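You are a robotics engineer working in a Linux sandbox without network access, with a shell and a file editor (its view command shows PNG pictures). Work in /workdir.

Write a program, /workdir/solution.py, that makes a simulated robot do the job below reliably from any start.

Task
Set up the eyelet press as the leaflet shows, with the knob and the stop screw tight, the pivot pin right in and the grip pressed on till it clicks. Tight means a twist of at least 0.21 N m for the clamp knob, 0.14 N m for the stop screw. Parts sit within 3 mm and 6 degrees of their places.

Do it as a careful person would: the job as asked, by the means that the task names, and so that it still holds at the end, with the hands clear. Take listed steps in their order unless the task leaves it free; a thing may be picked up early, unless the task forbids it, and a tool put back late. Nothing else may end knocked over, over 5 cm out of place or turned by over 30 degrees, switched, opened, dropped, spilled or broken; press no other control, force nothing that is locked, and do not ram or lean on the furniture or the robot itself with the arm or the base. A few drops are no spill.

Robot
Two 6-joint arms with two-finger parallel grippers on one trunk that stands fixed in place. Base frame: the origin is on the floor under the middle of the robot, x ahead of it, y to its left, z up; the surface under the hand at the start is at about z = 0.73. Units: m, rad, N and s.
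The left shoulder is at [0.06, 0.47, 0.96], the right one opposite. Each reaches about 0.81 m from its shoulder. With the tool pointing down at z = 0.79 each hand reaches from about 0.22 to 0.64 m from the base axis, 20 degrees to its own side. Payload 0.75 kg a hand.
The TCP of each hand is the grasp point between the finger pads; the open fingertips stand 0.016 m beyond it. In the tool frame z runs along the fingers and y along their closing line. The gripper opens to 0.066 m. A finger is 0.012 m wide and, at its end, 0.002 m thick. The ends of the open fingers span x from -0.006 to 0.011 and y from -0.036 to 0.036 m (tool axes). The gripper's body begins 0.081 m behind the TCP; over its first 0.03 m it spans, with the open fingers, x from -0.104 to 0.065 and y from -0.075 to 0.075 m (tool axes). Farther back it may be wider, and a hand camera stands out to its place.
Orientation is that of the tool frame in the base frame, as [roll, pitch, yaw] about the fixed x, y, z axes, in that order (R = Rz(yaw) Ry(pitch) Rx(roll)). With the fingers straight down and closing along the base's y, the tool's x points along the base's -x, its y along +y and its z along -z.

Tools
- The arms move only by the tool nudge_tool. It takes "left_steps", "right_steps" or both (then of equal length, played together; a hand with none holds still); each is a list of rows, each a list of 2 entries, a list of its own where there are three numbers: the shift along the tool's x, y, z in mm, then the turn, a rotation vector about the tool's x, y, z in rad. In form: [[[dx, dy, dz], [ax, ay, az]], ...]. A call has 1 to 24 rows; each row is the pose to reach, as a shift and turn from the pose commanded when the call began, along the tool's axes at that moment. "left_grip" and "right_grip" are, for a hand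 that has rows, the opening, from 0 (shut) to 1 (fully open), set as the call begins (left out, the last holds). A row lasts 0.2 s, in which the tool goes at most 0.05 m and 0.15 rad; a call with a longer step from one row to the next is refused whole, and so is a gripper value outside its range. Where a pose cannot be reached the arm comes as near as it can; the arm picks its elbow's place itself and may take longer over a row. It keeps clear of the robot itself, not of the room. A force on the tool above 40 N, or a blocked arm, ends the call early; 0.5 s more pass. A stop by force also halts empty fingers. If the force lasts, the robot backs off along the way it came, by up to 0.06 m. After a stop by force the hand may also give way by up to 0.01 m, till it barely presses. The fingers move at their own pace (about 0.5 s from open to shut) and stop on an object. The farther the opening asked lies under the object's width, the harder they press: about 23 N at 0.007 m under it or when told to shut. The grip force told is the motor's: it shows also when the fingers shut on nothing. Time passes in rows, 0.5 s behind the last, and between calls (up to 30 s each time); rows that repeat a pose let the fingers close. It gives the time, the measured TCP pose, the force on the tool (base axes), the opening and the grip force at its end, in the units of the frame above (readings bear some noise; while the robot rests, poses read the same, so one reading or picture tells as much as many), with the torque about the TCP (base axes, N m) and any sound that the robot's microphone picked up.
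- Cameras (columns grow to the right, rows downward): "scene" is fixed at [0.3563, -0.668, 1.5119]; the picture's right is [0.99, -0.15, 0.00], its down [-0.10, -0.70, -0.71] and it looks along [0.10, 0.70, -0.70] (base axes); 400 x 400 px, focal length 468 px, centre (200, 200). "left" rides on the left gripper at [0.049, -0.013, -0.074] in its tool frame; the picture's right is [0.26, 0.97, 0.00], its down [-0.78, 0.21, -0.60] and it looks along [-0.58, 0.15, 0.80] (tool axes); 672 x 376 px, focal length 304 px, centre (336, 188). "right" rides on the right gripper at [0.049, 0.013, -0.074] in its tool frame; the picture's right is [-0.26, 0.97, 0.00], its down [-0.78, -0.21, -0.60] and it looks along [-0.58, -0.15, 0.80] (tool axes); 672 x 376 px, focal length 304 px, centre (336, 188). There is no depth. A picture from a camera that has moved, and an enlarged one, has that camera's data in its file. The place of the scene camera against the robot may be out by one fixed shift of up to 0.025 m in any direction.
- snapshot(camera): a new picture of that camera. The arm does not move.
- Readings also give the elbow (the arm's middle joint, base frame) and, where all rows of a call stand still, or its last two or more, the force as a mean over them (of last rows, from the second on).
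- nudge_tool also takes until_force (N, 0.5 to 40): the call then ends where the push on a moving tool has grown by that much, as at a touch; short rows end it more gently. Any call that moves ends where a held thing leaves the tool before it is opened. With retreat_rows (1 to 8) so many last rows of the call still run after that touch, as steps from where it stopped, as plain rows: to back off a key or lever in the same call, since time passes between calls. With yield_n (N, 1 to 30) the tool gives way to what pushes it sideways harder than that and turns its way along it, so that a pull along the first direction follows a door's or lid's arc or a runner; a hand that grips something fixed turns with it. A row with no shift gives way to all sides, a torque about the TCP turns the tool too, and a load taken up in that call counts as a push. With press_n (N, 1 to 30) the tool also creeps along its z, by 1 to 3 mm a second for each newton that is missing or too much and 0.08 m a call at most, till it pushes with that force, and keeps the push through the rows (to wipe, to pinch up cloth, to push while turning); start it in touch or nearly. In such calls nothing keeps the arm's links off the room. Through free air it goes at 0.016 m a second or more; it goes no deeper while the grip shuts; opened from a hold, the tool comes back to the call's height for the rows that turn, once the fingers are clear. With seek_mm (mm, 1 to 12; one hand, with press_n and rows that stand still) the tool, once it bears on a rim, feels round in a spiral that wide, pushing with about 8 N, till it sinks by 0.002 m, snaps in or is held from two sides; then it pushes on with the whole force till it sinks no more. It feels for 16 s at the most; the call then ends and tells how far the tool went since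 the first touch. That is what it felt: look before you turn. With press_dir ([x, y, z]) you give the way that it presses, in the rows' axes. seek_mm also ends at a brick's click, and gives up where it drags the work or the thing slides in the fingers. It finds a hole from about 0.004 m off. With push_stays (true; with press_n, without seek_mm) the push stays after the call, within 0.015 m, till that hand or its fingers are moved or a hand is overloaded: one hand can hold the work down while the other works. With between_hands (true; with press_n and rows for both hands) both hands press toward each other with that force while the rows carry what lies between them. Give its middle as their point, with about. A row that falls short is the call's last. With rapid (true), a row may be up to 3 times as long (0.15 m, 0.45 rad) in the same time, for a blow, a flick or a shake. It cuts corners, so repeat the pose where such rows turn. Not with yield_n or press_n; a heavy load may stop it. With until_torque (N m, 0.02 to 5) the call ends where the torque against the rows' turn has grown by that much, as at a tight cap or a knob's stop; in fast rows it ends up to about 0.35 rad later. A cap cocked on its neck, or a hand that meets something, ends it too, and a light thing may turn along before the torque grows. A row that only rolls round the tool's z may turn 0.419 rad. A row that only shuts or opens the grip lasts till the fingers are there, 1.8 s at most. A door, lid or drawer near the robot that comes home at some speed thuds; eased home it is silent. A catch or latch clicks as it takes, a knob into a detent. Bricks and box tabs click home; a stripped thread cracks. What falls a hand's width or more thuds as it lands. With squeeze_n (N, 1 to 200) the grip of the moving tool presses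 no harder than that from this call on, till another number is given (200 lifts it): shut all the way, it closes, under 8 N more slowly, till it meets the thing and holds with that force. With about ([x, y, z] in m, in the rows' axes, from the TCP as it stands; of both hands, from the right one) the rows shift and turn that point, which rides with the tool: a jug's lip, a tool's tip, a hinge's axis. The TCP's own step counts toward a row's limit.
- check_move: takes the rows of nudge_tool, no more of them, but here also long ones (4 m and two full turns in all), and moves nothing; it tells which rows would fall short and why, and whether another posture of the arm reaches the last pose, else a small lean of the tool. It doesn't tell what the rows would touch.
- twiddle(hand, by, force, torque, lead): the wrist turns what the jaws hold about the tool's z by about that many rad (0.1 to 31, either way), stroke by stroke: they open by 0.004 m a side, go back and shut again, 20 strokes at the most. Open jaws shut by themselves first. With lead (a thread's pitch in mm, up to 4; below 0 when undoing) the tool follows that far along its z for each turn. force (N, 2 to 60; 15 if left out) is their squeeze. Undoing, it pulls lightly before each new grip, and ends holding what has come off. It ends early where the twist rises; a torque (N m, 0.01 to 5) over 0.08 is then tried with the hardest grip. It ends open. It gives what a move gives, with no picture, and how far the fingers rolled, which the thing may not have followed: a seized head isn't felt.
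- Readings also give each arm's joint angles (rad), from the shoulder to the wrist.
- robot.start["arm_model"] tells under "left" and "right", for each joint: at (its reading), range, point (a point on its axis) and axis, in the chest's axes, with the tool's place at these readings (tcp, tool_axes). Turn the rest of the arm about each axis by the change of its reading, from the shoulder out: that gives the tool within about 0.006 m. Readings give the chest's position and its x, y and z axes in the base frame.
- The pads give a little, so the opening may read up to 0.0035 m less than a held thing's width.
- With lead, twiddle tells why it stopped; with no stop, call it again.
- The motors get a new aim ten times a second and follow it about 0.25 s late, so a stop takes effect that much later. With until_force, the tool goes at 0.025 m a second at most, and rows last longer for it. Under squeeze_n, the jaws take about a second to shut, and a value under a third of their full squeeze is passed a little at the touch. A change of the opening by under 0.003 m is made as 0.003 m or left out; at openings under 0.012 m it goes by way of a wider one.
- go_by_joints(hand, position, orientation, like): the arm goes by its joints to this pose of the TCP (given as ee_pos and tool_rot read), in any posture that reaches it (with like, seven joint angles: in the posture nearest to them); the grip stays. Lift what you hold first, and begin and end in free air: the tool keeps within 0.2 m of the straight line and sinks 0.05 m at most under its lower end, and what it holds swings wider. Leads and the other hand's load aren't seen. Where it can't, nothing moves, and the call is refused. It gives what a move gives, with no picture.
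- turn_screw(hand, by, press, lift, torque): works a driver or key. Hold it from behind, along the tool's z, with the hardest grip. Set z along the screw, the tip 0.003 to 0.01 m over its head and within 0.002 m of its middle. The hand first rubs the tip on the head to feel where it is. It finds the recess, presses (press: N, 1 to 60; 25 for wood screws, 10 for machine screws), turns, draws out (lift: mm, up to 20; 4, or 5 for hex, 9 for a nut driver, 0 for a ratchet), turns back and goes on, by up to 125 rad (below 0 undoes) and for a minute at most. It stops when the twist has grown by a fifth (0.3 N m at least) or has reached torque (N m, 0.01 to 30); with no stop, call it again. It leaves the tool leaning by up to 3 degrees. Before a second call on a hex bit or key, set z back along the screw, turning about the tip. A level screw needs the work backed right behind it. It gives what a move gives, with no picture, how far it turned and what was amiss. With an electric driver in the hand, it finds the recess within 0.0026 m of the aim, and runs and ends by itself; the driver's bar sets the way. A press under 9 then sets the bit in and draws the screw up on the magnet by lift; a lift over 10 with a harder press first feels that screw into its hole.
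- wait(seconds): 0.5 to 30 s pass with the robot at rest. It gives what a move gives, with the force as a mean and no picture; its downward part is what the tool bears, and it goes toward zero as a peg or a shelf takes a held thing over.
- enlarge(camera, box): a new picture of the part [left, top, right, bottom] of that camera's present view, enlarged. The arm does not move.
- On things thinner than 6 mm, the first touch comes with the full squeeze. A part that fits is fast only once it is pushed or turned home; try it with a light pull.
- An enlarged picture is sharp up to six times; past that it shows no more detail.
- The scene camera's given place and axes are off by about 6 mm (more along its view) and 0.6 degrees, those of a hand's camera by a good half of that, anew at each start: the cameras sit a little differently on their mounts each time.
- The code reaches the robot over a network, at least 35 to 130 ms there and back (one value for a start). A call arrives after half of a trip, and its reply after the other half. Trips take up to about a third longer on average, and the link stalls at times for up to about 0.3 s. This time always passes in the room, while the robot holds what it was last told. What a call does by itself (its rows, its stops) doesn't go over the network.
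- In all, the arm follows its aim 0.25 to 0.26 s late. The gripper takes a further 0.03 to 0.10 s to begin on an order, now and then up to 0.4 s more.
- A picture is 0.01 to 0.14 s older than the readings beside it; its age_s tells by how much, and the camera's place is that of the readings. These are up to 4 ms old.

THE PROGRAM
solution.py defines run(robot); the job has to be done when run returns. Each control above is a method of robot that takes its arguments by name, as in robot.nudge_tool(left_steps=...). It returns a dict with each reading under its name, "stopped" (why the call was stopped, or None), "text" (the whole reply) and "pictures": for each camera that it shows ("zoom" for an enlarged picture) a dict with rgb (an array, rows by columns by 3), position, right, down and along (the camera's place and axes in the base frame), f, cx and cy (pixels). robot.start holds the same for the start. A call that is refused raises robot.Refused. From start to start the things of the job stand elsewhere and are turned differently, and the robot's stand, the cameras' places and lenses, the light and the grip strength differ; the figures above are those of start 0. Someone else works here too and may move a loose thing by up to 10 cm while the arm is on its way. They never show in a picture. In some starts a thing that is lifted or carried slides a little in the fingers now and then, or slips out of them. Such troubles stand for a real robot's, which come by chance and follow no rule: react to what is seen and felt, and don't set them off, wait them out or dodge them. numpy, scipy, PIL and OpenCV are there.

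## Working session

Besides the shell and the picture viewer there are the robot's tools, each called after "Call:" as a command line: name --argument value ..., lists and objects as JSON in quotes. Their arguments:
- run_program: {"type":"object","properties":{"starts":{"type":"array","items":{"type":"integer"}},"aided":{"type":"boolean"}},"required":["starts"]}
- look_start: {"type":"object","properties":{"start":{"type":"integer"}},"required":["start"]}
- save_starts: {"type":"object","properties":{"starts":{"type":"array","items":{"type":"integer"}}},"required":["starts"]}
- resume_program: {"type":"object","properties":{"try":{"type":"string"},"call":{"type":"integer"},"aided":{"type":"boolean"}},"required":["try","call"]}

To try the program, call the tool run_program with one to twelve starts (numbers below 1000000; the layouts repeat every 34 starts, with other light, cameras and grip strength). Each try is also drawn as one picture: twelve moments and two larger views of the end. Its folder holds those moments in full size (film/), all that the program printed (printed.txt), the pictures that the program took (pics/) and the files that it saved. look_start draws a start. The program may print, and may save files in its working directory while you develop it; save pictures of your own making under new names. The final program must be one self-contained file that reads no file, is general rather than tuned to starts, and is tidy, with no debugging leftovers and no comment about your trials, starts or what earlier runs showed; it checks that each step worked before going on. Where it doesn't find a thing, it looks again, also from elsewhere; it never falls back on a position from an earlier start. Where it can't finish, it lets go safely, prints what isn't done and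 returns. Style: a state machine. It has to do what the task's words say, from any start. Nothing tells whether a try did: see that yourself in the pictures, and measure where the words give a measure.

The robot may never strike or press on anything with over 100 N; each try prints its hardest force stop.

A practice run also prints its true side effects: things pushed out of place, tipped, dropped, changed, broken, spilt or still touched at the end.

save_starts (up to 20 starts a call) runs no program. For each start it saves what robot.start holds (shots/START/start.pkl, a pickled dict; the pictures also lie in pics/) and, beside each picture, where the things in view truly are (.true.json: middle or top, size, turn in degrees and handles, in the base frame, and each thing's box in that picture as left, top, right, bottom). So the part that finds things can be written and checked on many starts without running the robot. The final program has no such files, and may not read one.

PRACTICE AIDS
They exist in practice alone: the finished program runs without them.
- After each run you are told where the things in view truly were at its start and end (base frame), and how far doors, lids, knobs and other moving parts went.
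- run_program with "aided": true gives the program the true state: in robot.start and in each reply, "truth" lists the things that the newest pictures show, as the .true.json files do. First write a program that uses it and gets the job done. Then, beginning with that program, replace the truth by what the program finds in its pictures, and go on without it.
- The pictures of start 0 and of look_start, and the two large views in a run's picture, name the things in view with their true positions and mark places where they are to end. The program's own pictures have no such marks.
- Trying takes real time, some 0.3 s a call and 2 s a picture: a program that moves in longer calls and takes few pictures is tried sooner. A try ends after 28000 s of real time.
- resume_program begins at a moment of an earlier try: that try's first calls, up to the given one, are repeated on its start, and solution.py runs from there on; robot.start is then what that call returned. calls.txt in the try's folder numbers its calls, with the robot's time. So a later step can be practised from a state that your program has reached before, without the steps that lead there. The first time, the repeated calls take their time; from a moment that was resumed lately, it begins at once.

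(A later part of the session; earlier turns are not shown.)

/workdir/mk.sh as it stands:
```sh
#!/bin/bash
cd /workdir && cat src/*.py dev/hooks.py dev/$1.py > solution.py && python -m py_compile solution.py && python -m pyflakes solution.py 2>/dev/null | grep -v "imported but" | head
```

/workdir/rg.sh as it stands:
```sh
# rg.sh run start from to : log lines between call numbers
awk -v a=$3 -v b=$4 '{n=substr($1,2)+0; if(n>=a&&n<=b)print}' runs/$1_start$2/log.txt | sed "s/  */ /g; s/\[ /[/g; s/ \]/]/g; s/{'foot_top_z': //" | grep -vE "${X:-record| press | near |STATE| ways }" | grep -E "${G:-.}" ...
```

Call:
run_program --starts '[260,263,264,265,266,267,268,269,272,273,274,275]' --aided true

```text
start 260: the program ran to its end; ended at 2566 s after 925 calls; force stops 0; side effects: none; picture: runs/070_start260/film.png
truly, at the start (base frame, m): die shoe middle [0.227, 0.089, 0.735], turned -101.0 degrees; return spring middle [0.276, 0.256, 0.755], turned -16.0 degrees; press ram middle [0.38, 0.23, 0.797], turned -91.0 degrees; press lever middle [0.326, -0.269, 0.762], turned 124.0 degrees; pivot pin middle [0.277, -0.191, 0.755], turned -111.0 degrees; clamp knob middle [0.474, 0.208, 0.744], turned 37.0 degrees; stop screw middle [0.325, 0.107, 0.741], turned 143.0 degrees; lever grip middle [0.243, -0.29, 0.759], turned -111.0 degrees; eyelet press leaflet middle [0.529, -0.103, 0.863], turned -89.0 degrees; lever rest middle [0.287, -0.259, 0.742], turned -111.0 degrees; tooling rack middle [0.317, 0.204, 0.752], turned -91.0 degrees
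truly, at the end (base frame, m): die shoe middle [0.332, -0.075, 0.749], turned -89.0 degrees; eyelet die middle [0.365, -0.074, 0.756], turned -7.0 degrees; return spring middle [0.366, -0.074, 0.863], turned -21.0 degrees; press ram middle [0.365, -0.074, 0.831], turned -55.0 degrees; press lever middle [0.365, -0.114, 0.894], turned 97.0 degrees; stop screw middle [0.365, -0.112, 0.858], turned 164.0 degrees; lever grip middle [0.364, -0.203, 0.893], turned 1.0 degrees; board cover middle [0.318, -0.654, 0.743], turned 0.0 degrees; small parts board middle [0.343, 0.496, 0.741], turned -90.0 degrees; brake ring middle [0.37, 0.471, 0.751], turned -90.0 degrees; lower tape shell middle [0.282, 0.77, 0.74], turned -110.0 degrees; sewing tape leaflet middle [0.597, 0.665, 0.863], turned -90.0 degrees; tape spool middle [0.331, 0.849, 0.737], turned -75.0 degrees
Trouble while fitting the die: the die is not where it was
The press is set up.

start 263: the program ran to its end; ended at 2163 s after 845 calls; force stops 1, the hardest at 40 N; side effects: none; picture: runs/070_start263/film.png
truly, at the start (base frame, m): die shoe middle [0.563, 0.265, 0.735], turned 26.0 degrees; eyelet die middle [0.282, 0.173, 0.754], turned -144.0 degrees; return spring middle [0.382, 0.08, 0.743], turned -17.0 degrees; press ram middle [0.413, 0.208, 0.797], turned -100.0 degrees; press lever middle [0.369, -0.209, 0.762], turned 175.0 degrees; pivot pin middle [0.277, -0.198, 0.755], turned -60.0 degrees; clamp knob middle [0.568, 0.097, 0.744], turned 173.0 degrees; stop screw middle [0.32, 0.277, 0.738], turned -23.0 degrees; lever grip middle [0.333, -0.287, 0.759], turned -60.0 degrees; lever rest middle [0.337, -0.233, 0.742], turned -60.0 degrees; tooling rack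 middle [0.347, 0.192, 0.752], turned -100.0 degrees
truly, at the end (base frame, m): die shoe middle [0.428, -0.099, 0.749], turned -92.0 degrees; eyelet die middle [0.461, -0.1, 0.756], turned 107.0 degrees; return spring middle [0.462, -0.1, 0.863], turned 8.0 degrees; press ram middle [0.462, -0.1, 0.831], turned -83.0 degrees; press lever middle [0.459, -0.14, 0.894], turned 90.0 degrees; pivot pin middle [0.454, -0.056, 0.894], turned -94.0 degrees; clamp knob middle [0.401, -0.098, 0.755], turned 98.0 degrees; stop screw middle [0.46, -0.138, 0.858], turned -66.0 degrees; lever grip middle [0.455, -0.228, 0.893], turned 0.0 degrees; board cover middle [0.393, -0.678, 0.743], turned -2.0 degrees
The press is set up.

start 264: the program ran to its end; ended at 1949 s after 703 calls; force stops 0; side effects: none; picture: runs/070_start264/film.png
truly, at the start (base frame, m): die shoe middle [0.545, 0.1, 0.735], turned -157.0 degrees; eyelet die middle [0.234, 0.204, 0.742], turned -139.0 degrees; return spring middle [0.254, 0.393, 0.74], turned -174.0 degrees; press ram middle [0.31, 0.353, 0.797], turned -75.0 degrees; press lever middle [0.544, -0.156, 0.762], turned 124.0 degrees; pivot pin middle [0.495, -0.077, 0.755], turned -111.0 degrees; clamp knob middle [0.5, 0.341, 0.744], turned -1.0 degrees; stop screw middle [0.415, 0.206, 0.741], turned 122.0 degrees; lever grip middle [0.46, -0.176, 0.759], turned -112.0 degrees; tooling rack middle [0.257, 0.31, 0.752], turned -75.0 degrees; lever rest middle [0.505, -0.145, 0.742], turned -111.0 degrees; eyelet press leaflet middle [0.711, 0.189, 0.863], turned -86.0 degrees
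truly, at the end (base frame, m): die shoe middle [0.395, 0.038, 0.749], turned -83.0 degrees; eyelet die middle [0.428, 0.042, 0.756], turned 52.0 degrees; return spring middle [0.428, 0.041, 0.863], turned 108.0 degrees; press ram middle [0.427, 0.042, 0.831], turned -130.0 degrees; press lever middle [0.432, 0.003, 0.894], turned 96.0 degrees; pivot pin middle [0.413, 0.084, 0.894], turned -83.0 degrees; clamp knob middle [0.368, 0.034, 0.755], turned -176.0 degrees; stop screw middle [0.432, 0.004, 0.858], turned -156.0 degrees; lever grip middle [0.442, -0.085, 0.893], turned 9.0 degrees; brake ring middle [0.362, 0.583, 0.751], turned -83.0 degrees; small parts board middle [0.331, 0.604, 0.741], turned -83.0 degrees; board cover middle [0.455, -0.539, 0.743], turned 7.0 degrees; tooling rack middle [0.257, 0.311, 0.752], turned -75.0 degrees; lower tape shell middle [0.236, 0.868, 0.74], turned -103.0 degrees
Trouble while fitting the shoe: the shoe is not where it was
The press is set up.

start 265: the program ran to its end; ended at 2282 s after 805 calls; force stops 0; side effects: none; picture: runs/070_start265/film.png
truly, at the start (base frame, m): die shoe middle [0.312, 0.141, 0.735], turned -173.0 degrees; eyelet die middle [0.332, 0.352, 0.742], turned -74.0 degrees; return spring middle [0.408, 0.093, 0.743], turned 113.0 degrees; press ram middle [0.472, 0.482, 0.797], turned -86.0 degrees; press lever middle [0.493, -0.061, 0.762], turned 149.0 degrees; pivot pin middle [0.415, -0.011, 0.755], turned -86.0 degrees; clamp knob middle [0.458, 0.338, 0.744], turned 116.0 degrees; stop screw middle [0.4, 0.399, 0.753], turned -16.0 degrees; lever grip middle [0.426, -0.115, 0.759], turned -86.0 degrees; lever rest middle [0.453, -0.069, 0.742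], turned -86.0 degrees; tooling rack middle [0.412, 0.45, 0.752], turned -86.0 degrees
truly, at the end (base frame, m): die shoe middle [0.442, 0.145, 0.749], turned -77.0 degrees; eyelet die middle [0.474, 0.152, 0.756], turned -27.0 degrees; return spring middle [0.475, 0.152, 0.863], turned 132.0 degrees; press ram middle [0.475, 0.153, 0.831], turned -168.0 degrees; press lever middle [0.482, 0.114, 0.894], turned -81.0 degrees; pivot pin middle [0.456, 0.194, 0.894], turned -78.0 degrees; clamp knob middle [0.416, 0.14, 0.755], turned -173.0 degrees; stop screw middle [0.482, 0.115, 0.858], turned -134.0 degrees; lever grip middle [0.501, 0.027, 0.893], turned 13.0 degrees; brake ring middle [0.363, 0.686, 0.751], turned -78.0 degrees; small parts board middle [0.331, 0.705, 0.741], turned -78.0 degrees; tooling rack middle [0.412, 0.45, 0.752], turned -86.0 degrees
Trouble while fitting the die: the die is not where it was
The press is set up.

start 266: the program ran to its end; ended at 2555 s after 993 calls; force stops 0; side effects: none; picture: runs/070_start266/film.png
truly, at the start (base frame, m): die shoe middle [0.257, 0.059, 0.735], turned -76.0 degrees; eyelet die middle [0.355, 0.376, 0.74], turned -1.0 degrees; return spring middle [0.334, -0.03, 0.743], turned 122.0 degrees; press ram middle [0.32, 0.334, 0.797], turned -39.0 degrees; press lever middle [0.588, -0.117, 0.762], turned 146.0 degrees; pivot pin middle [0.514, -0.062, 0.755], turned -89.0 degrees; clamp knob middle [0.47, 0.209, 0.744], turned 103.0 degrees; stop screw middle [0.351, 0.133, 0.741], turned 64.0 degrees; lever grip middle [0.519, -0.167, 0.759], turned -90.0 degrees; tooling rack middle [0.303, 0.269, 0.752], turned -39.0 degrees; lever rest middle [0.548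, -0.122, 0.742], turned -89.0 degrees; eyelet press leaflet middle [0.637, 0.326, 0.863], turned -47.0 degrees
truly, at the end (base frame, m): die shoe middle [0.447, 0.029, 0.749], turned -53.0 degrees; eyelet die middle [0.473, 0.048, 0.756], turned 44.0 degrees; return spring middle [0.473, 0.049, 0.863], turned 135.0 degrees; press ram middle [0.473, 0.049, 0.831], turned -117.0 degrees; press lever middle [0.497, 0.017, 0.894], turned 127.0 degrees; pivot pin middle [0.44, 0.079, 0.894], turned -54.0 degrees; clamp knob middle [0.425, 0.013, 0.755], turned 153.0 degrees; stop screw middle [0.496, 0.018, 0.858], turned -63.0 degrees; lever grip middle [0.55, -0.055, 0.893], turned 37.0 degrees; sewing tape leaflet middle [0.224, 0.782, 0.863], turned -54.0 degrees; small parts board middle [0.119, 0.495, 0.741], turned -54.0 degrees
Trouble while fitting the lever: the lever lies otherwise than was thought
The press is set up.

start 267: the program ran to its end; ended at 2059 s after 761 calls; force stops 1, the hardest at 40 N; side effects: none; picture: runs/070_start267/film.png
truly, at the start (base frame, m): die shoe middle [0.478, 0.227, 0.735], turned 6.0 degrees; eyelet die middle [0.464, 0.394, 0.742], turned 61.0 degrees; return spring middle [0.288, 0.208, 0.743], turned 118.0 degrees; press ram middle [0.367, 0.434, 0.797], turned -88.0 degrees; press lever middle [0.424, -0.12, 0.762], turned 118.0 degrees; pivot pin middle [0.384, -0.037, 0.755], turned -117.0 degrees; clamp knob middle [0.432, 0.465, 0.744], turned 77.0 degrees; stop screw middle [0.277, 0.41, 0.753], turned -74.0 degrees; lever grip middle [0.339, -0.132, 0.759], turned -117.0 degrees; lever rest middle [0.387, -0.106, 0.742], turned -117.0 degrees; tooling rack middle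 [0.306, 0.404, 0.752], turned -88.0 degrees
truly, at the end (base frame, m): die shoe middle [0.366, 0.101, 0.749], turned -86.0 degrees; eyelet die middle [0.399, 0.103, 0.756], turned -13.0 degrees; return spring middle [0.399, 0.103, 0.863], turned 17.0 degrees; press ram middle [0.399, 0.103, 0.831], turned -152.0 degrees; press lever middle [0.402, 0.064, 0.894], turned 92.0 degrees; pivot pin middle [0.385, 0.146, 0.894], turned -85.0 degrees; clamp knob middle [0.339, 0.098, 0.755], turned -137.0 degrees; stop screw middle [0.402, 0.065, 0.858], turned -139.0 degrees; lever grip middle [0.41, -0.024, 0.892], turned 7.0 degrees; rewind button middle [0.297, 0.641, 0.747], turned -85.0 degrees; brake ring middle [0.355, 0.646, 0.751], turned -85.0 degrees; small parts board middle [0.325, 0.669, 0.741], turned -85.0 degrees; spring drum middle [0.35, 0.699, 0.746], turned -85.0 degrees; tooling rack middle [0.305, 0.404, 0.752], turned -88.0 degrees; board cover middle [0.404, -0.479, 0.743], turned 5.0 degrees
The press is set up.

start 268: the program ran to its end; ended at 2048 s after 749 calls; force stops 0; side effects: none; picture: runs/070_start268/film.png
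truly, at the start (base frame, m): die shoe middle [0.269, 0.265, 0.735], turned 0.0 degrees; eyelet die middle [0.268, 0.061, 0.742], turned 29.0 degrees; return spring middle [0.414, 0.285, 0.743], turned -111.0 degrees; press ram middle [0.508, 0.384, 0.797], turned -88.0 degrees; press lever middle [0.475, -0.169, 0.762], turned 168.0 degrees; pivot pin middle [0.386, -0.147, 0.755], turned -67.0 degrees; clamp knob middle [0.47, 0.214, 0.744], turned -91.0 degrees; stop screw middle [0.447, 0.354, 0.75], turned 122.0 degrees; lever grip middle [0.43, -0.242, 0.759], turned -67.0 degrees; tooling rack middle [0.447, 0.354, 0.752], turned -88.0 degrees; lever rest middle [0.44, -0.189, 0.742], turned -67.0 degrees
truly, at the end (base frame, m): die shoe middle [0.397, 0.037, 0.749], turned -97.0 degrees; eyelet die middle [0.43, 0.033, 0.756], turned 172.0 degrees; return spring middle [0.43, 0.033, 0.863], turned -91.0 degrees; press ram middle [0.43, 0.033, 0.831], turned -164.0 degrees; press lever middle [0.426, -0.005, 0.894], turned 78.0 degrees; pivot pin middle [0.426, 0.079, 0.894], turned -97.0 degrees; clamp knob middle [0.37, 0.041, 0.755], turned 178.0 degrees; stop screw middle [0.425, -0.004, 0.858], turned 83.0 degrees; lever grip middle [0.416, -0.094, 0.893], turned 147.0 degrees; board cover middle [0.318, -0.537, 0.743], turned -7.0 degrees; tooling rack middle [0.446, 0.357, 0.752], turned -89.0 degrees
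Trouble while fitting the spring: the spring is not where it was
The press is set up.

start 269: the program ran to its end; ended at 2114 s after 743 calls; force stops 0; side effects: none; picture: runs/070_start269/film.png
truly, at the start (base frame, m): die shoe middle [0.233, -0.072, 0.735], turned 180.0 degrees; eyelet die middle [0.241, 0.384, 0.754], turned -149.0 degrees; return spring middle [0.47, 0.26, 0.743], turned -109.0 degrees; press ram middle [0.361, 0.349, 0.797], turned -107.0 degrees; press lever middle [0.496, -0.168, 0.762], turned 167.0 degrees; pivot pin middle [0.407, -0.144, 0.755], turned -68.0 degrees; clamp knob middle [0.412, 0.192, 0.744], turned 3.0 degrees; stop screw middle [0.339, 0.181, 0.741], turned -52.0 degrees; lever grip middle [0.449, -0.24, 0.759], turned -68.0 degrees; lever rest middle [0.46, -0.187, 0.742], turned -68.0 degrees; tooling rack middle [0.294, 0.341, 0.752], turned -107.0 degrees; eyelet press leaflet middle [0.647, 0.158, 0.863], turned -83.0 degrees
truly, at the end (base frame, m): die shoe middle [0.341, 0.021, 0.749], turned -85.0 degrees; eyelet die middle [0.373, 0.024, 0.756], turned -52.0 degrees; return spring middle [0.373, 0.024, 0.863], turned -147.0 degrees; press ram middle [0.374, 0.024, 0.831], turned -173.0 degrees; press lever middle [0.378, -0.015, 0.894], turned 91.0 degrees; pivot pin middle [0.36, 0.067, 0.894], turned -84.0 degrees; clamp knob middle [0.314, 0.018, 0.755], turned 152.0 degrees; stop screw middle [0.377, -0.014, 0.858], turned -165.0 degrees; lever grip middle [0.387, -0.103, 0.892], turned 9.0 degrees; rewind button middle [0.263, 0.561, 0.747], turned -84.0 degrees; brake ring middle [0.321, 0.567, 0.751], turned -84.0 degrees; spring drum middle [0.315, 0.619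, 0.746], turned -84.0 degrees; small parts board middle [0.29, 0.589, 0.741], turned -84.0 degrees; board cover middle [0.388, -0.557, 0.743], turned 6.0 degrees; tooling rack middle [0.294, 0.341, 0.752], turned -107.0 degrees; sewing tape leaflet middle [0.525, 0.784, 0.863], turned -84.0 degrees
Trouble while fitting the shoe: there is no way to handle the shoe
Trouble while fitting the die: the die is not where it was
Trouble while fitting the lever: the lever lies otherwise than was thought
The press is set up.

start 272: the program ran to its end; ended at 2444 s after 927 calls; force stops 0; side effects: none; picture: runs/070_start272/film.png
truly, at the start (base frame, m): die shoe middle [0.449, 0.027, 0.735], turned 37.0 degrees; eyelet die middle [0.529, 0.167, 0.742], turned 111.0 degrees; return spring middle [0.346, 0.043, 0.743], turned 83.0 degrees; press ram middle [0.462, 0.241, 0.797], turned -72.0 degrees; press lever middle [0.574, -0.23, 0.762], turned -171.0 degrees; pivot pin middle [0.483, -0.241, 0.755], turned -46.0 degrees; clamp knob middle [0.541, 0.322, 0.744], turned 20.0 degrees; stop screw middle [0.427, 0.302, 0.741], turned 154.0 degrees; lever grip middle [0.558, -0.314, 0.759], turned -46.0 degrees; tooling rack middle [0.411, 0.196, 0.752], turned -72.0 degrees; rewind button middle [0.369, 0.477, 0.747], turned -76.0 degrees; brake ring middle [0.425, 0.49, 0.751], turned -76.0 degrees
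truly, at the end (base frame, m): die shoe middle [0.521, -0.047, 0.749], turned -76.0 degrees; eyelet die middle [0.552, -0.039, 0.756], turned -7.0 degrees; return spring middle [0.552, -0.04, 0.863], turned 23.0 degrees; press ram middle [0.553, -0.04, 0.831], turned -58.0 degrees; press lever middle [0.562, -0.078, 0.894], turned -67.0 degrees; pivot pin middle [0.533, 0.001, 0.894], turned -76.0 degrees; clamp knob middle [0.495, -0.054, 0.755], turned 131.0 degrees; stop screw middle [0.562, -0.076, 0.858], turned -103.0 degrees; lever grip middle [0.584, -0.163, 0.893], turned 19.0 degrees; lower tape shell middle [0.266, 0.759, 0.74], turned -96.0 degrees; tape spool middle [0.295, 0.848, 0.737], turned -61.0 degrees
Trouble while fitting the spring: the spring is not where it was
The press is set up.

start 273: the program ran to its end; ended at 2114 s after 768 calls; force stops 0; side effects: none; picture: runs/070_start273/film.png
truly, at the start (base frame, m): die shoe middle [0.272, 0.179, 0.735], turned -92.0 degrees; eyelet die middle [0.334, 0.28, 0.742], turned 22.0 degrees; return spring middle [0.369, 0.029, 0.743], turned 145.0 degrees; press ram middle [0.37, 0.401, 0.797], turned -82.0 degrees; press lever middle [0.553, -0.067, 0.762], turned -172.0 degrees; pivot pin middle [0.461, -0.077, 0.755], turned -47.0 degrees; clamp knob middle [0.439, 0.298, 0.744], turned -92.0 degrees; stop screw middle [0.398, 0.261, 0.741], turned -12.0 degrees; lever grip middle [0.535, -0.151, 0.759], turned -47.0 degrees; lever rest middle [0.527, -0.098, 0.742], turned -47.0 degrees; tooling rack middle [0.313, 0.364, 0.752], turned -82.0 degrees
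truly, at the end (base frame, m): die shoe middle [0.423, 0.097, 0.749], turned -77.0 degrees; press ram middle [0.455, 0.104, 0.831], turned -145.0 degrees; press lever middle [0.464, 0.066, 0.894], turned 99.0 degrees; pivot pin middle [0.435, 0.145, 0.894], turned -77.0 degrees; clamp knob middle [0.397, 0.09, 0.755], turned 171.0 degrees; stop screw middle [0.464, 0.067, 0.858], turned -151.0 degrees; lever grip middle [0.484, -0.021, 0.893], turned 15.0 degrees; tooling rack middle [0.313, 0.364, 0.752], turned -81.0 degrees
Trouble while fitting the shoe: the shoe is not where it was
Trouble while fitting the shoe: there is no way to handle the shoe
The press is set up.

start 274: the program ran to its end; ended at 2291 s after 886 calls; force stops 0; side effects: none; picture: runs/070_start274/film.png
truly, at the start (base frame, m): die shoe middle [0.395, 0.303, 0.735], turned 63.0 degrees; eyelet die middle [0.383, -0.019, 0.742], turned -58.0 degrees; return spring middle [0.363, 0.175, 0.743], turned -22.0 degrees; press ram middle [0.552, 0.246, 0.797], turned -79.0 degrees; press lever middle [0.532, -0.195, 0.762], turned 171.0 degrees; pivot pin middle [0.441, -0.177, 0.755], turned -64.0 degrees; clamp knob middle [0.624, 0.227, 0.744], turned 103.0 degrees; stop screw middle [0.509, 0.218, 0.753], turned -23.0 degrees; lever grip middle [0.49, -0.27, 0.759], turned -65.0 degrees; tooling rack middle [0.496, 0.207, 0.752], turned -79.0 degrees; rewind button middle [0.425, 0.488, 0.747], turned -79.0 degrees; brake ring middle [0.482, 0.5, 0.751], turned -79.0 degrees; lever rest middle [0.497, -0.216, 0.742], turned -64.0 degrees; small parts board middle [0.45, 0.519, 0.741], turned -79.0 degrees; button spring middle [0.415, 0.54, 0.745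], turned -79.0 degrees
truly, at the end (base frame, m): die shoe middle [0.553, -0.042, 0.749], turned -79.0 degrees; eyelet die middle [0.585, -0.035, 0.756], turned -134.0 degrees; return spring middle [0.586, -0.035, 0.863], turned -14.0 degrees; press ram middle [0.585, -0.036, 0.831], turned -36.0 degrees; press lever middle [0.593, -0.074, 0.894], turned 105.0 degrees; pivot pin middle [0.567, 0.006, 0.894], turned -79.0 degrees; clamp knob middle [0.526, -0.047, 0.755], turned 160.0 degrees; stop screw middle [0.592, -0.073, 0.858], turned -101.0 degrees; lever grip middle [0.611, -0.161, 0.892], turned 13.0 degrees; small parts board middle [0.45, 0.519, 0.741], turned -79.0 degrees; brake ring middle [0.482, 0.5, 0.751], turned -79.0 degrees; lower tape shell middle [0.336, 0.775, 0.74], turned -99.0 degrees
Trouble while fitting the ram: the ram has slipped out
The press is set up.

start 275: the program ran to its end; ended at 2026 s after 786 calls; force stops 0; side effects: none; picture: runs/070_start275/film.png
truly, at the start (base frame, m): die shoe middle [0.293, 0.047, 0.735], turned 74.0 degrees; eyelet die middle [0.379, 0.384, 0.742], turned -167.0 degrees; return spring middle [0.451, 0.212, 0.74], turned -2.0 degrees; press ram middle [0.56, 0.315, 0.797], turned -92.0 degrees; press lever middle [0.333, -0.15, 0.762], turned 144.0 degrees; pivot pin middle [0.26, -0.094, 0.755], turned -91.0 degrees; clamp knob middle [0.502, 0.147, 0.744], turned -78.0 degrees; stop screw middle [0.42, 0.174, 0.741], turned 53.0 degrees; lever grip middle [0.262, -0.199, 0.759], turned -91.0 degrees; lever rest middle [0.293, -0.154, 0.742], turned -91.0 degrees; tooling rack middle [0.497, 0.289, 0.752], turned -92.0 degrees
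truly, at the end (base frame, m): die shoe middle [0.429, 0.009, 0.749], turned -94.0 degrees; eyelet die middle [0.462, 0.006, 0.756], turned 126.0 degrees; press ram middle [0.462, 0.007, 0.831], turned 21.0 degrees; press lever middle [0.459, -0.033, 0.894], turned 88.0 degrees; pivot pin middle [0.455, 0.051, 0.894], turned -94.0 degrees; clamp knob middle [0.402, 0.01, 0.755], turned 150.0 degrees; stop screw middle [0.459, -0.031, 0.858], turned -180.0 degrees; lever grip middle [0.455, -0.121, 0.892], turned 1.0 degrees; board cover middle [0.381, -0.57, 0.743], turned -4.0 degrees; small parts board middle [0.472, 0.577, 0.741], turned -94.0 degrees; brake ring middle [0.498, 0.55, 0.751], turned -94.0 degrees
The press is set up.
```

```bash
cd /workdir
cat dev/verd.py; python dev/verd.py 070; python dev/verd.py 069; G="STOPPED" W=100 bash rg.sh 070 263 0 2000;  G="STOPPED" W=100 bash rg.sh 070 267 0 2000
```

```text
import sys,glob,re,numpy as np
for run in sys.argv[1:]:
  for f in sorted(glob.glob('/workdir/runs/%s_start*/log.txt'%run)):
    L=[l for l in open(f) if 'VERDICT' in l]
    if not L or 'set up' not in open(f[:-7]+'printed.txt').read(): continue
    d={n:np.array(v.split(),float) for n,v in re.findall(r'(\w+) \[([-\d ]+)\]',L[0])}
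    ref=np.median([d[n] for n in('screw','ram','spring','knob','pin')],axis=0)
    S=[l for l in open(f) if 'seated lever' in l]
    print(f.split('/')[-2],*['%s %s'%(n,(v-ref).astype(int)) for n,v in d.items() if n in('lever','grip') or abs(v-ref).max()>1.5],'seen yaw',[re.findall(r'\[([-\d. ]+)\]',l)[-1].split()[-1] for l in S])
070_start260 lever [ 0 -1  0] grip [-1 -1 -1] seen yaw ['0.26', '2.1', '-0.15', '-0.37']
070_start263 lever [ 0 -1  0] grip [-1  0 -1] seen yaw ['-1.79', '1.15', '-2.02', '-1.96', '-0.32']
070_start264 lever [0 0 0] grip [ 0  0 -1] seen yaw ['-2.27', '1.63', '-2.2', '1.79']
070_start265 lever [-1 -1  0] grip [ 0 -1 -1] seen yaw ['-1.98', '-1.29', '1.54', '-2.25', '-2.19']
070_start266 lever [ 1 -1  0] grip [ 2 -2 -1] seen yaw ['-0.99', '-0.79', '-0.43', '-1.27', '0.35', '0.38', '2.26']
070_start267 lever [ 0 -1  0] grip [ 0  0 -2] seen yaw ['-0.74', '-1.25', '-0.02', '-2.03', '-0.07']
070_start268 lever [ 0 -1  0] grip [ 0 -1 -1] seen yaw ['-0.32', '2.37', '2.46', '-1.22']
070_start269 lever [ 1 -1  0] grip [ 2 -1 -2] seen yaw ['-2.37', '-0.14', '-0.11', '1.93']
070_start272 lever [ 0 -1  0] grip [ 1  0 -1] seen yaw ['-1.07', '0.56', '0.7', '-1.66', '2.12', '-1.56']
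070_start273 lever [0 0 0] grip [-1 -1 -1] seen yaw ['-0.76', '1.54', '-0.35', '-0.1', '1.65']
070_start274 lever [ 0 -1  0] grip [ 1 -1 -2] seen yaw ['-1.78', '2.07', '-1.94', '-1.86']
070_start275 lever [0 0 0] grip [ 2  0 -2] seen yaw ['-0.46', '2.93', '0.51', '-1.67', '2.17']
069_start251 shoe [-2  0  0] die [-2  0  0] lever [ 0 -1  0] grip [ 1 -1 -2] seen yaw ['-0.15', '0.98', '-0.07', '0.06', '-0.02']
069_start252 lever [1 0 0] grip [ 1  0 -1] seen yaw ['-0.26', '1.44', '1.5', '-0.66', '1.21', '0.12']
069_start253 lever [0 0 0] grip [-1  0 -2] seen yaw ['-2.05', '-2.43', '-0.32', '-0.47', '-0.41']
069_start254 lever [ 0 -1  0] grip [ 1 -1 -2] seen yaw ['1.95', '-0.36', '-0.58', '1.5', '0.45']
069_start255 lever [ 0 -1  0] grip [ 1 -1 -1] seen yaw ['1.71', '2.38', '-1.64', '-1.65']
069_start257 lever [1 0 0] grip [ 1  0 -1] seen yaw ['-2.47', '-0.1', '2.', '0.05']
069_start258 screw [2 0 1] lever [ 1 -1  0] grip [ 2 -1 -1] seen yaw ['1.74', '0.05', '1.77', '1.77']
069_start259 lever [1 0 0] grip [ 2  0 -1] seen yaw ['-0.3', '-2.', '0.31', '-1.72', '-1.55']
069_start261 lever [ 1 -1  0] grip [ 2  0 -2] seen yaw ['-2.95', '-0.36', '-2.4', '1.75']
069_start262 lever [ 0 -1  0] grip [-1 -1 -2] seen yaw ['-0.04', '1.93', '-2.07', '1.94']
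[445] STOPPED nudge_tool stopped in row 6 (left hand): the force on the tool passed its limit at 40 
[587] STOPPED nudge_tool stopped in row 11 (right hand): the force on the tool passed its limit at 4
```

```bash
cd /workdir && W=110 bash rg.sh 070 263 436 448; echo; W=110 X="record| press | near | ways " bash rg.sh 070 267 578 592; sed -n 60,193p src/g_arm.py
```

```text
[437] inspect screw 0.795 173 [-0.73 0.59 0.31] [-1.73 -3.66 -2.71] 20.5
[437] drift [-1.53 0.04 -0.3] off [-0.48 2.35 0.]
[439] gauge tilt 0.844 0.436 130 4.62
[439] drift [-2.27 0.14 -2.83] off [0.25 2.25 0.]
[441] step 4.5 0 6.8 [-0.61 0.56 0.]
[442] step 3.2 0 6.7 [-0.42 0.08 0.]
[444] step 4.3 0 7.07 [-0.55 0.44 0.]
[445] STOPPED nudge_tool stopped in row 6 (left hand): the force on the tool passed its limit at 40 N (the rea
[447] step 10.7 0 7.06 [-0.5 0.28 0.]
[448] inspect screw 0.755 179 [0.52 0.1 1.01] [-0.07 -3.59 -0.21] 20.5

[582] gauge 0.717 208 [-4.64 1.39 -1.14] [0.6 0.62 0.58 0.58 0.58 0.59 0.72 0.64 0.66 0.6 0.57 0.55 0.51 0.49 
[582] drift [1.91 -0.17 3.57] off [-2.25 0.08 0.46]
[586] step 19.5 0 21.8 [0.65 -0.11 -0.62]
[587] STOPPED nudge_tool stopped in row 11 (right hand): the force on the tool passed its limit at 40 N (the r
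[589] step 12.3 0 22.6 [1.26 -0.11 -0.63]
[591] inspect lever 0.776 197 [0.36 -0.32 0.83] [0.3 0.15 0.67] 11.8
[591] drift [0.33 0.06 0.2] off [4.36 -0.02 -0.15]

    def read_pose(self, T):
        q = inverse(self.hand, T, self.q)
        if q is not None and np.abs(q - self.q).max() < 0.2:
            self.q = q

    def read_camera(self, picture):
        """Takes a later reading of the arm from the camera's pose that is stated with a picture."""
        axes = np.c_[picture["right"], picture["down"], picture["along"]]
        camera, self.looks = pose(Rotation.from_matrix(axes).as_matrix(), picture["position"]), self.looks + 1
        self.stated_mount = blend(self.stated_mount, inv(self.stated) @ camera, 1 / self.looks)
        self.read_pose(camera @ inv(self.stated_mount))

    def angles(self):
        return self.calibration.true_angles(self.hand, self.q)

    def tool(self):
        return forward(self.hand, self.angles())

    def camera(self):
        return self.tool() @ self.calibration.mount[self.hand]

    def lag_terms(self, q, way):
        load = joint_load(self.hand, q, self.held.get(self.hand))
        return np.c_[np.ones(6), load, -way, -way * np.abs(load)]

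    def at_ease(self):
        """The command under which the arm stays where it is and presses on nothing."""
        return self.q - (self.lag_terms(self.q, np.zeros(6)) * self.lag).sum(1)

    def reset(self):
        """Sets the motors' command outright, as it is not known at first or after either arm was stopped."""
        self.command = self.at_ease()
        T = forward(self.hand, self.command)
        try:
            self.read(self.robot.go_by_joints(hand=self.hand, position=T[:3, 3].tolist(), like=np.insert(self.command, 2, 0).tolist(),
                                              orientation=Rotation.from_matrix(T[:3, :3]).as_euler("xyz").tolist()))
        except self.robot.Refused:
            self.command = self.q
        self.aim, self.way = self.q, np.zeros(6)

    def relax(self):
        self.send([self.at_ease()])
        self.aim, self.way = self.q, np.zeros(6)

    def send(self, commands, **options):
        """Plays motor commands as rows, once the fingers have moved; tells why they were cut short, if they were."""
        poses, last = [self.command] * int(self.opening != self.told), self.command
        self.told = self.opening
        for command in commands:
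            d, w = gap(forward(self.hand, last), forward(self.hand, command))
            n = int(max(norm(d) / 0.045, norm(w) / 0.135)) + 1
            poses += list(np.linspace(last, command, n + 1)[1:])
            last = command
        for first in range(0, len(poses), 24):
            back, batch = inv(forward(self.hand, self.command)), poses[first:first + 24]
            steps = [back @ forward(self.hand, q) for q in batch]
            rows = [[(T[:3, 3] / MM).tolist(), rotvec(T[:3, :3]).tolist()] for T in steps]
            self.read(self.robot.nudge_tool(**{self.hand + "_steps": rows, self.hand + "_grip": self.opening / OPEN}, **options))
            self.command = batch[-1]
            reason = self.reply["stopped"] or "out of reach" in self.reply["text"] and "a pose was out of reach"
            if reason:
                self.knocks += "force" in reason
                self.arms[OTHER[self.hand]].reset()
                self.reset()
                return reason
        return None

    def follow(self, path, pace=0.035, free=True, push=(0, 0, 0), **options):
        """Goes through true postures, so far a row; a free move, one that touches nothing, teaches the lag."""
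        start = self.q if free else self.aim
        commands, last = [], start
        for posture in path:
            posture = self.calibration.motor_angles(self.hand, posture)
            n = int(norm((posture - last) * LEVERS) / pace) + 1
            for q in np.linspace(last, posture, n + 1)[1:]:
                way = np.clip(self.way + (posture - last) / n / LAG_NOISE, -1, 1)
                if np.abs(way - self.way)[:3].max() > 1 and norm(posture - last) / n > 0.006:
                    here = q - (posture - last) / n
                    commands.append(here - (self.lag_terms(here, 0.8 * way) * self.lag).sum(1))
                self.way = way
                commands.append(q - (self.lag_terms(q, way) * self.lag).sum(1))
            last = posture
        points, axes, T = joint_frames(self.hand, last)
        commands = list(commands + np.dot(push, twists(points, axes, apply(T, PINCH))[:3]) / STIFFNESS)
        end, self.aim = commands.pop(), last
        before = commands[-1] if commands else self.command
        reason = self.send(commands + [before + (end - before) * s for s in (0.6, 0.88, 1, 1)], **options)
        if free and not reason and norm(gap(forward(self.hand, self.q), T)[0]) > 0.022:
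            reason = "it ended far from its aim"
            self.reset()
        if free and reason:
            raise Trouble("the " + self.hand + " arm was stopped: " + reason.split("): ")[-1].split(";")[0])
        if free:
            self.learn(norm(last - start))
        return reason

    def learn(self, travel):
        terms = self.lag_terms(self.q, self.way)
        for j in range(6):
            self.doubt[j, 0, 0] += (LAG_SPREAD[j, 0] * (0.35 + min(travel, 1))) ** 2
            gain = self.doubt[j] @ terms[j] / (terms[j] @ self.doubt[j] @ terms[j] + LAG_NOISE[j] ** 2)
            self.lag[j] += gain * np.clip(self.q[j] - self.aim[j], -0.015, 0.015)
            self.doubt[j] -= np.outer(gain, terms[j] @ self.doubt[j])
        self.lag = np.clip(self.lag, LAG - 5 * LAG_SPREAD, LAG + 5 * LAG_SPREAD)

    def postures(self, poses, start=None):
        """True joint angles along straight lines through the poses."""
        q = self.calibration.true_angles(self.hand, self.aim) if start is None else start
        path, last = [], forward(self.hand, q)
        for T in poses:
            d, w = gap(last, T)
            n = int(max(norm(d) / 0.015, norm(w) / 0.1)) + 1
            for i in range(1, n + 1):
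                ahead = inverse(self.hand, blend(last, T, i / n), q)
                if ahead is None or np.abs(ahead - q).max() > 0.9 or not comfortable(ahead, -0.08):
                    raise Trouble("the " + self.hand + " arm cannot follow a line")
                path.append(q := ahead)
            last = T
        return path

    def line(self, *poses, pace=0.008, free=True, **options):
        return self.follow(self.postures(poses, self.angles() if free else None), pace, free, **options)

    def settle(self, T, point=(0, 0, 0.008), limit=0.0006, tries=5):
        """Repeats a move until a point of the tool is within limit (one, or one for each base axis) of its place."""
        for _ in range(tries):
            if norm((apply(T, point) - apply(self.tool(), point)) / limit) < 1 and norm(gap(T, self.tool())[1]) < DEG:
                return
            self.line(T)

    def grip(self, opening, squeeze=200):
        self.opening = min(opening, OPEN)
        self.send([self.command], squeeze_n=squeeze)
```

```bash
cd /workdir && python dev/strip.py && python -m py_compile solution.py && sed -n 1,42p solution.py && grep -n -i -E "trial|debug|dbg|truth|aided|pickle|open\(|earlier run|start [0-9]|TODO|note\(|show\(|traceback|time\.sleep" solution.py | cut -c1-140; grep -n "print(" solution.py | cut -c1-150; grep -c "^ *#" solution.py; grep "^ *#" solution.py | grep -v -- "-----" | cut -c1-150
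```

```text
unused top: []
unused methods: []
unused attrs: []
3152 lines; long: []
"""Sets up the eyelet press in the leaflet's order: shoe, die, clamp knob, stop screw, spring, ram, lever with pin, grip.

Shapes of the parts are fitted to the edges in the hand cameras' pictures, and the press serves to calibrate both arms.
Grasps and ways are planned round what has been seen. The state machine, Job, is at the end of the file.
"""
import collections
import contextlib
import copy
import itertools
import math
from functools import lru_cache, partial

import cv2
import numpy as np
from scipy.spatial import ConvexHull
from scipy.spatial.distance import cdist
from scipy.spatial.transform import Rotation

DEG = math.pi / 180
MM = 0.001
EX, EY, EZ = np.eye(3)
HANDS = ("left", "right")
OTHER = {"left": "right", "right": "left"}
BOARDS = ("rack", "rest")
TURNED = ("die", "knob", "screw", "spring", "ram", "pin", "grip")


# ---------------------------------------------------------------- geometry

def unit(v):
    v = np.asarray(v, float)
    return v / (np.linalg.norm(v, axis=-1, keepdims=True) + 1e-12)


def norm(v):
    return float(np.linalg.norm(v))


def wrap(a):
    return (a + math.pi) % (2 * math.pi) - math.pi


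2509:        """Sees a held part and its seat in one picture, and so learns how far the arm's readings drift from the truth."""
2876:                    print("Trouble while fitting the", self.part + ":", (last := str(trouble))[:80])
3144:                print("The", hand, "hand was held up on its way clear:", trouble)
3148:        print("Not fitted, or not confirmed: " + ", ".join(due) if due else "The press is set up.")
27
# A joint rests off its command by: a constant, a share of its load, its friction, and friction that grows with the load.
# How each thing may rest: the tilt of its z from the vertical, its turns about that z, and the step of heading to try.
# The least and most brightness, redness and yellowness of each thing.
# Where each part may be pinched: how far along it (mm), its width there (mm), and the cost of that choice.
# The lever stays in its place only once the pin is in, so the two hands fit them together.
# The least twist that counts as tight, the threads' pitch, and how far above its seat a thread catches.
# Close to the robot's stand the shoe can be held only by its front half, and so is let go this far before its seat.
# The tilts in which a part may be put down on the bench.
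# From so far above its seat the ram slides down by itself, whereas it would jam if it were drawn out.
# The hand with the grip may see no more of the lever than so many edge points at the tip of its tang.
# The forces with which a part is pushed home while it is held, and afterwards with the fingertips.
# The part that, once fitted, keeps another from being taken out.
# The job is given up after so many troubles with one part, or so many stops by force.
```

```bash
cd /workdir && cp solution.py dev/old/solution_070.py && ./mk.sh t10; du -sh runs; df -h . | tail -1
```

```text
19G	runs
/dev/vda        252G   21G   61G  25% /
```

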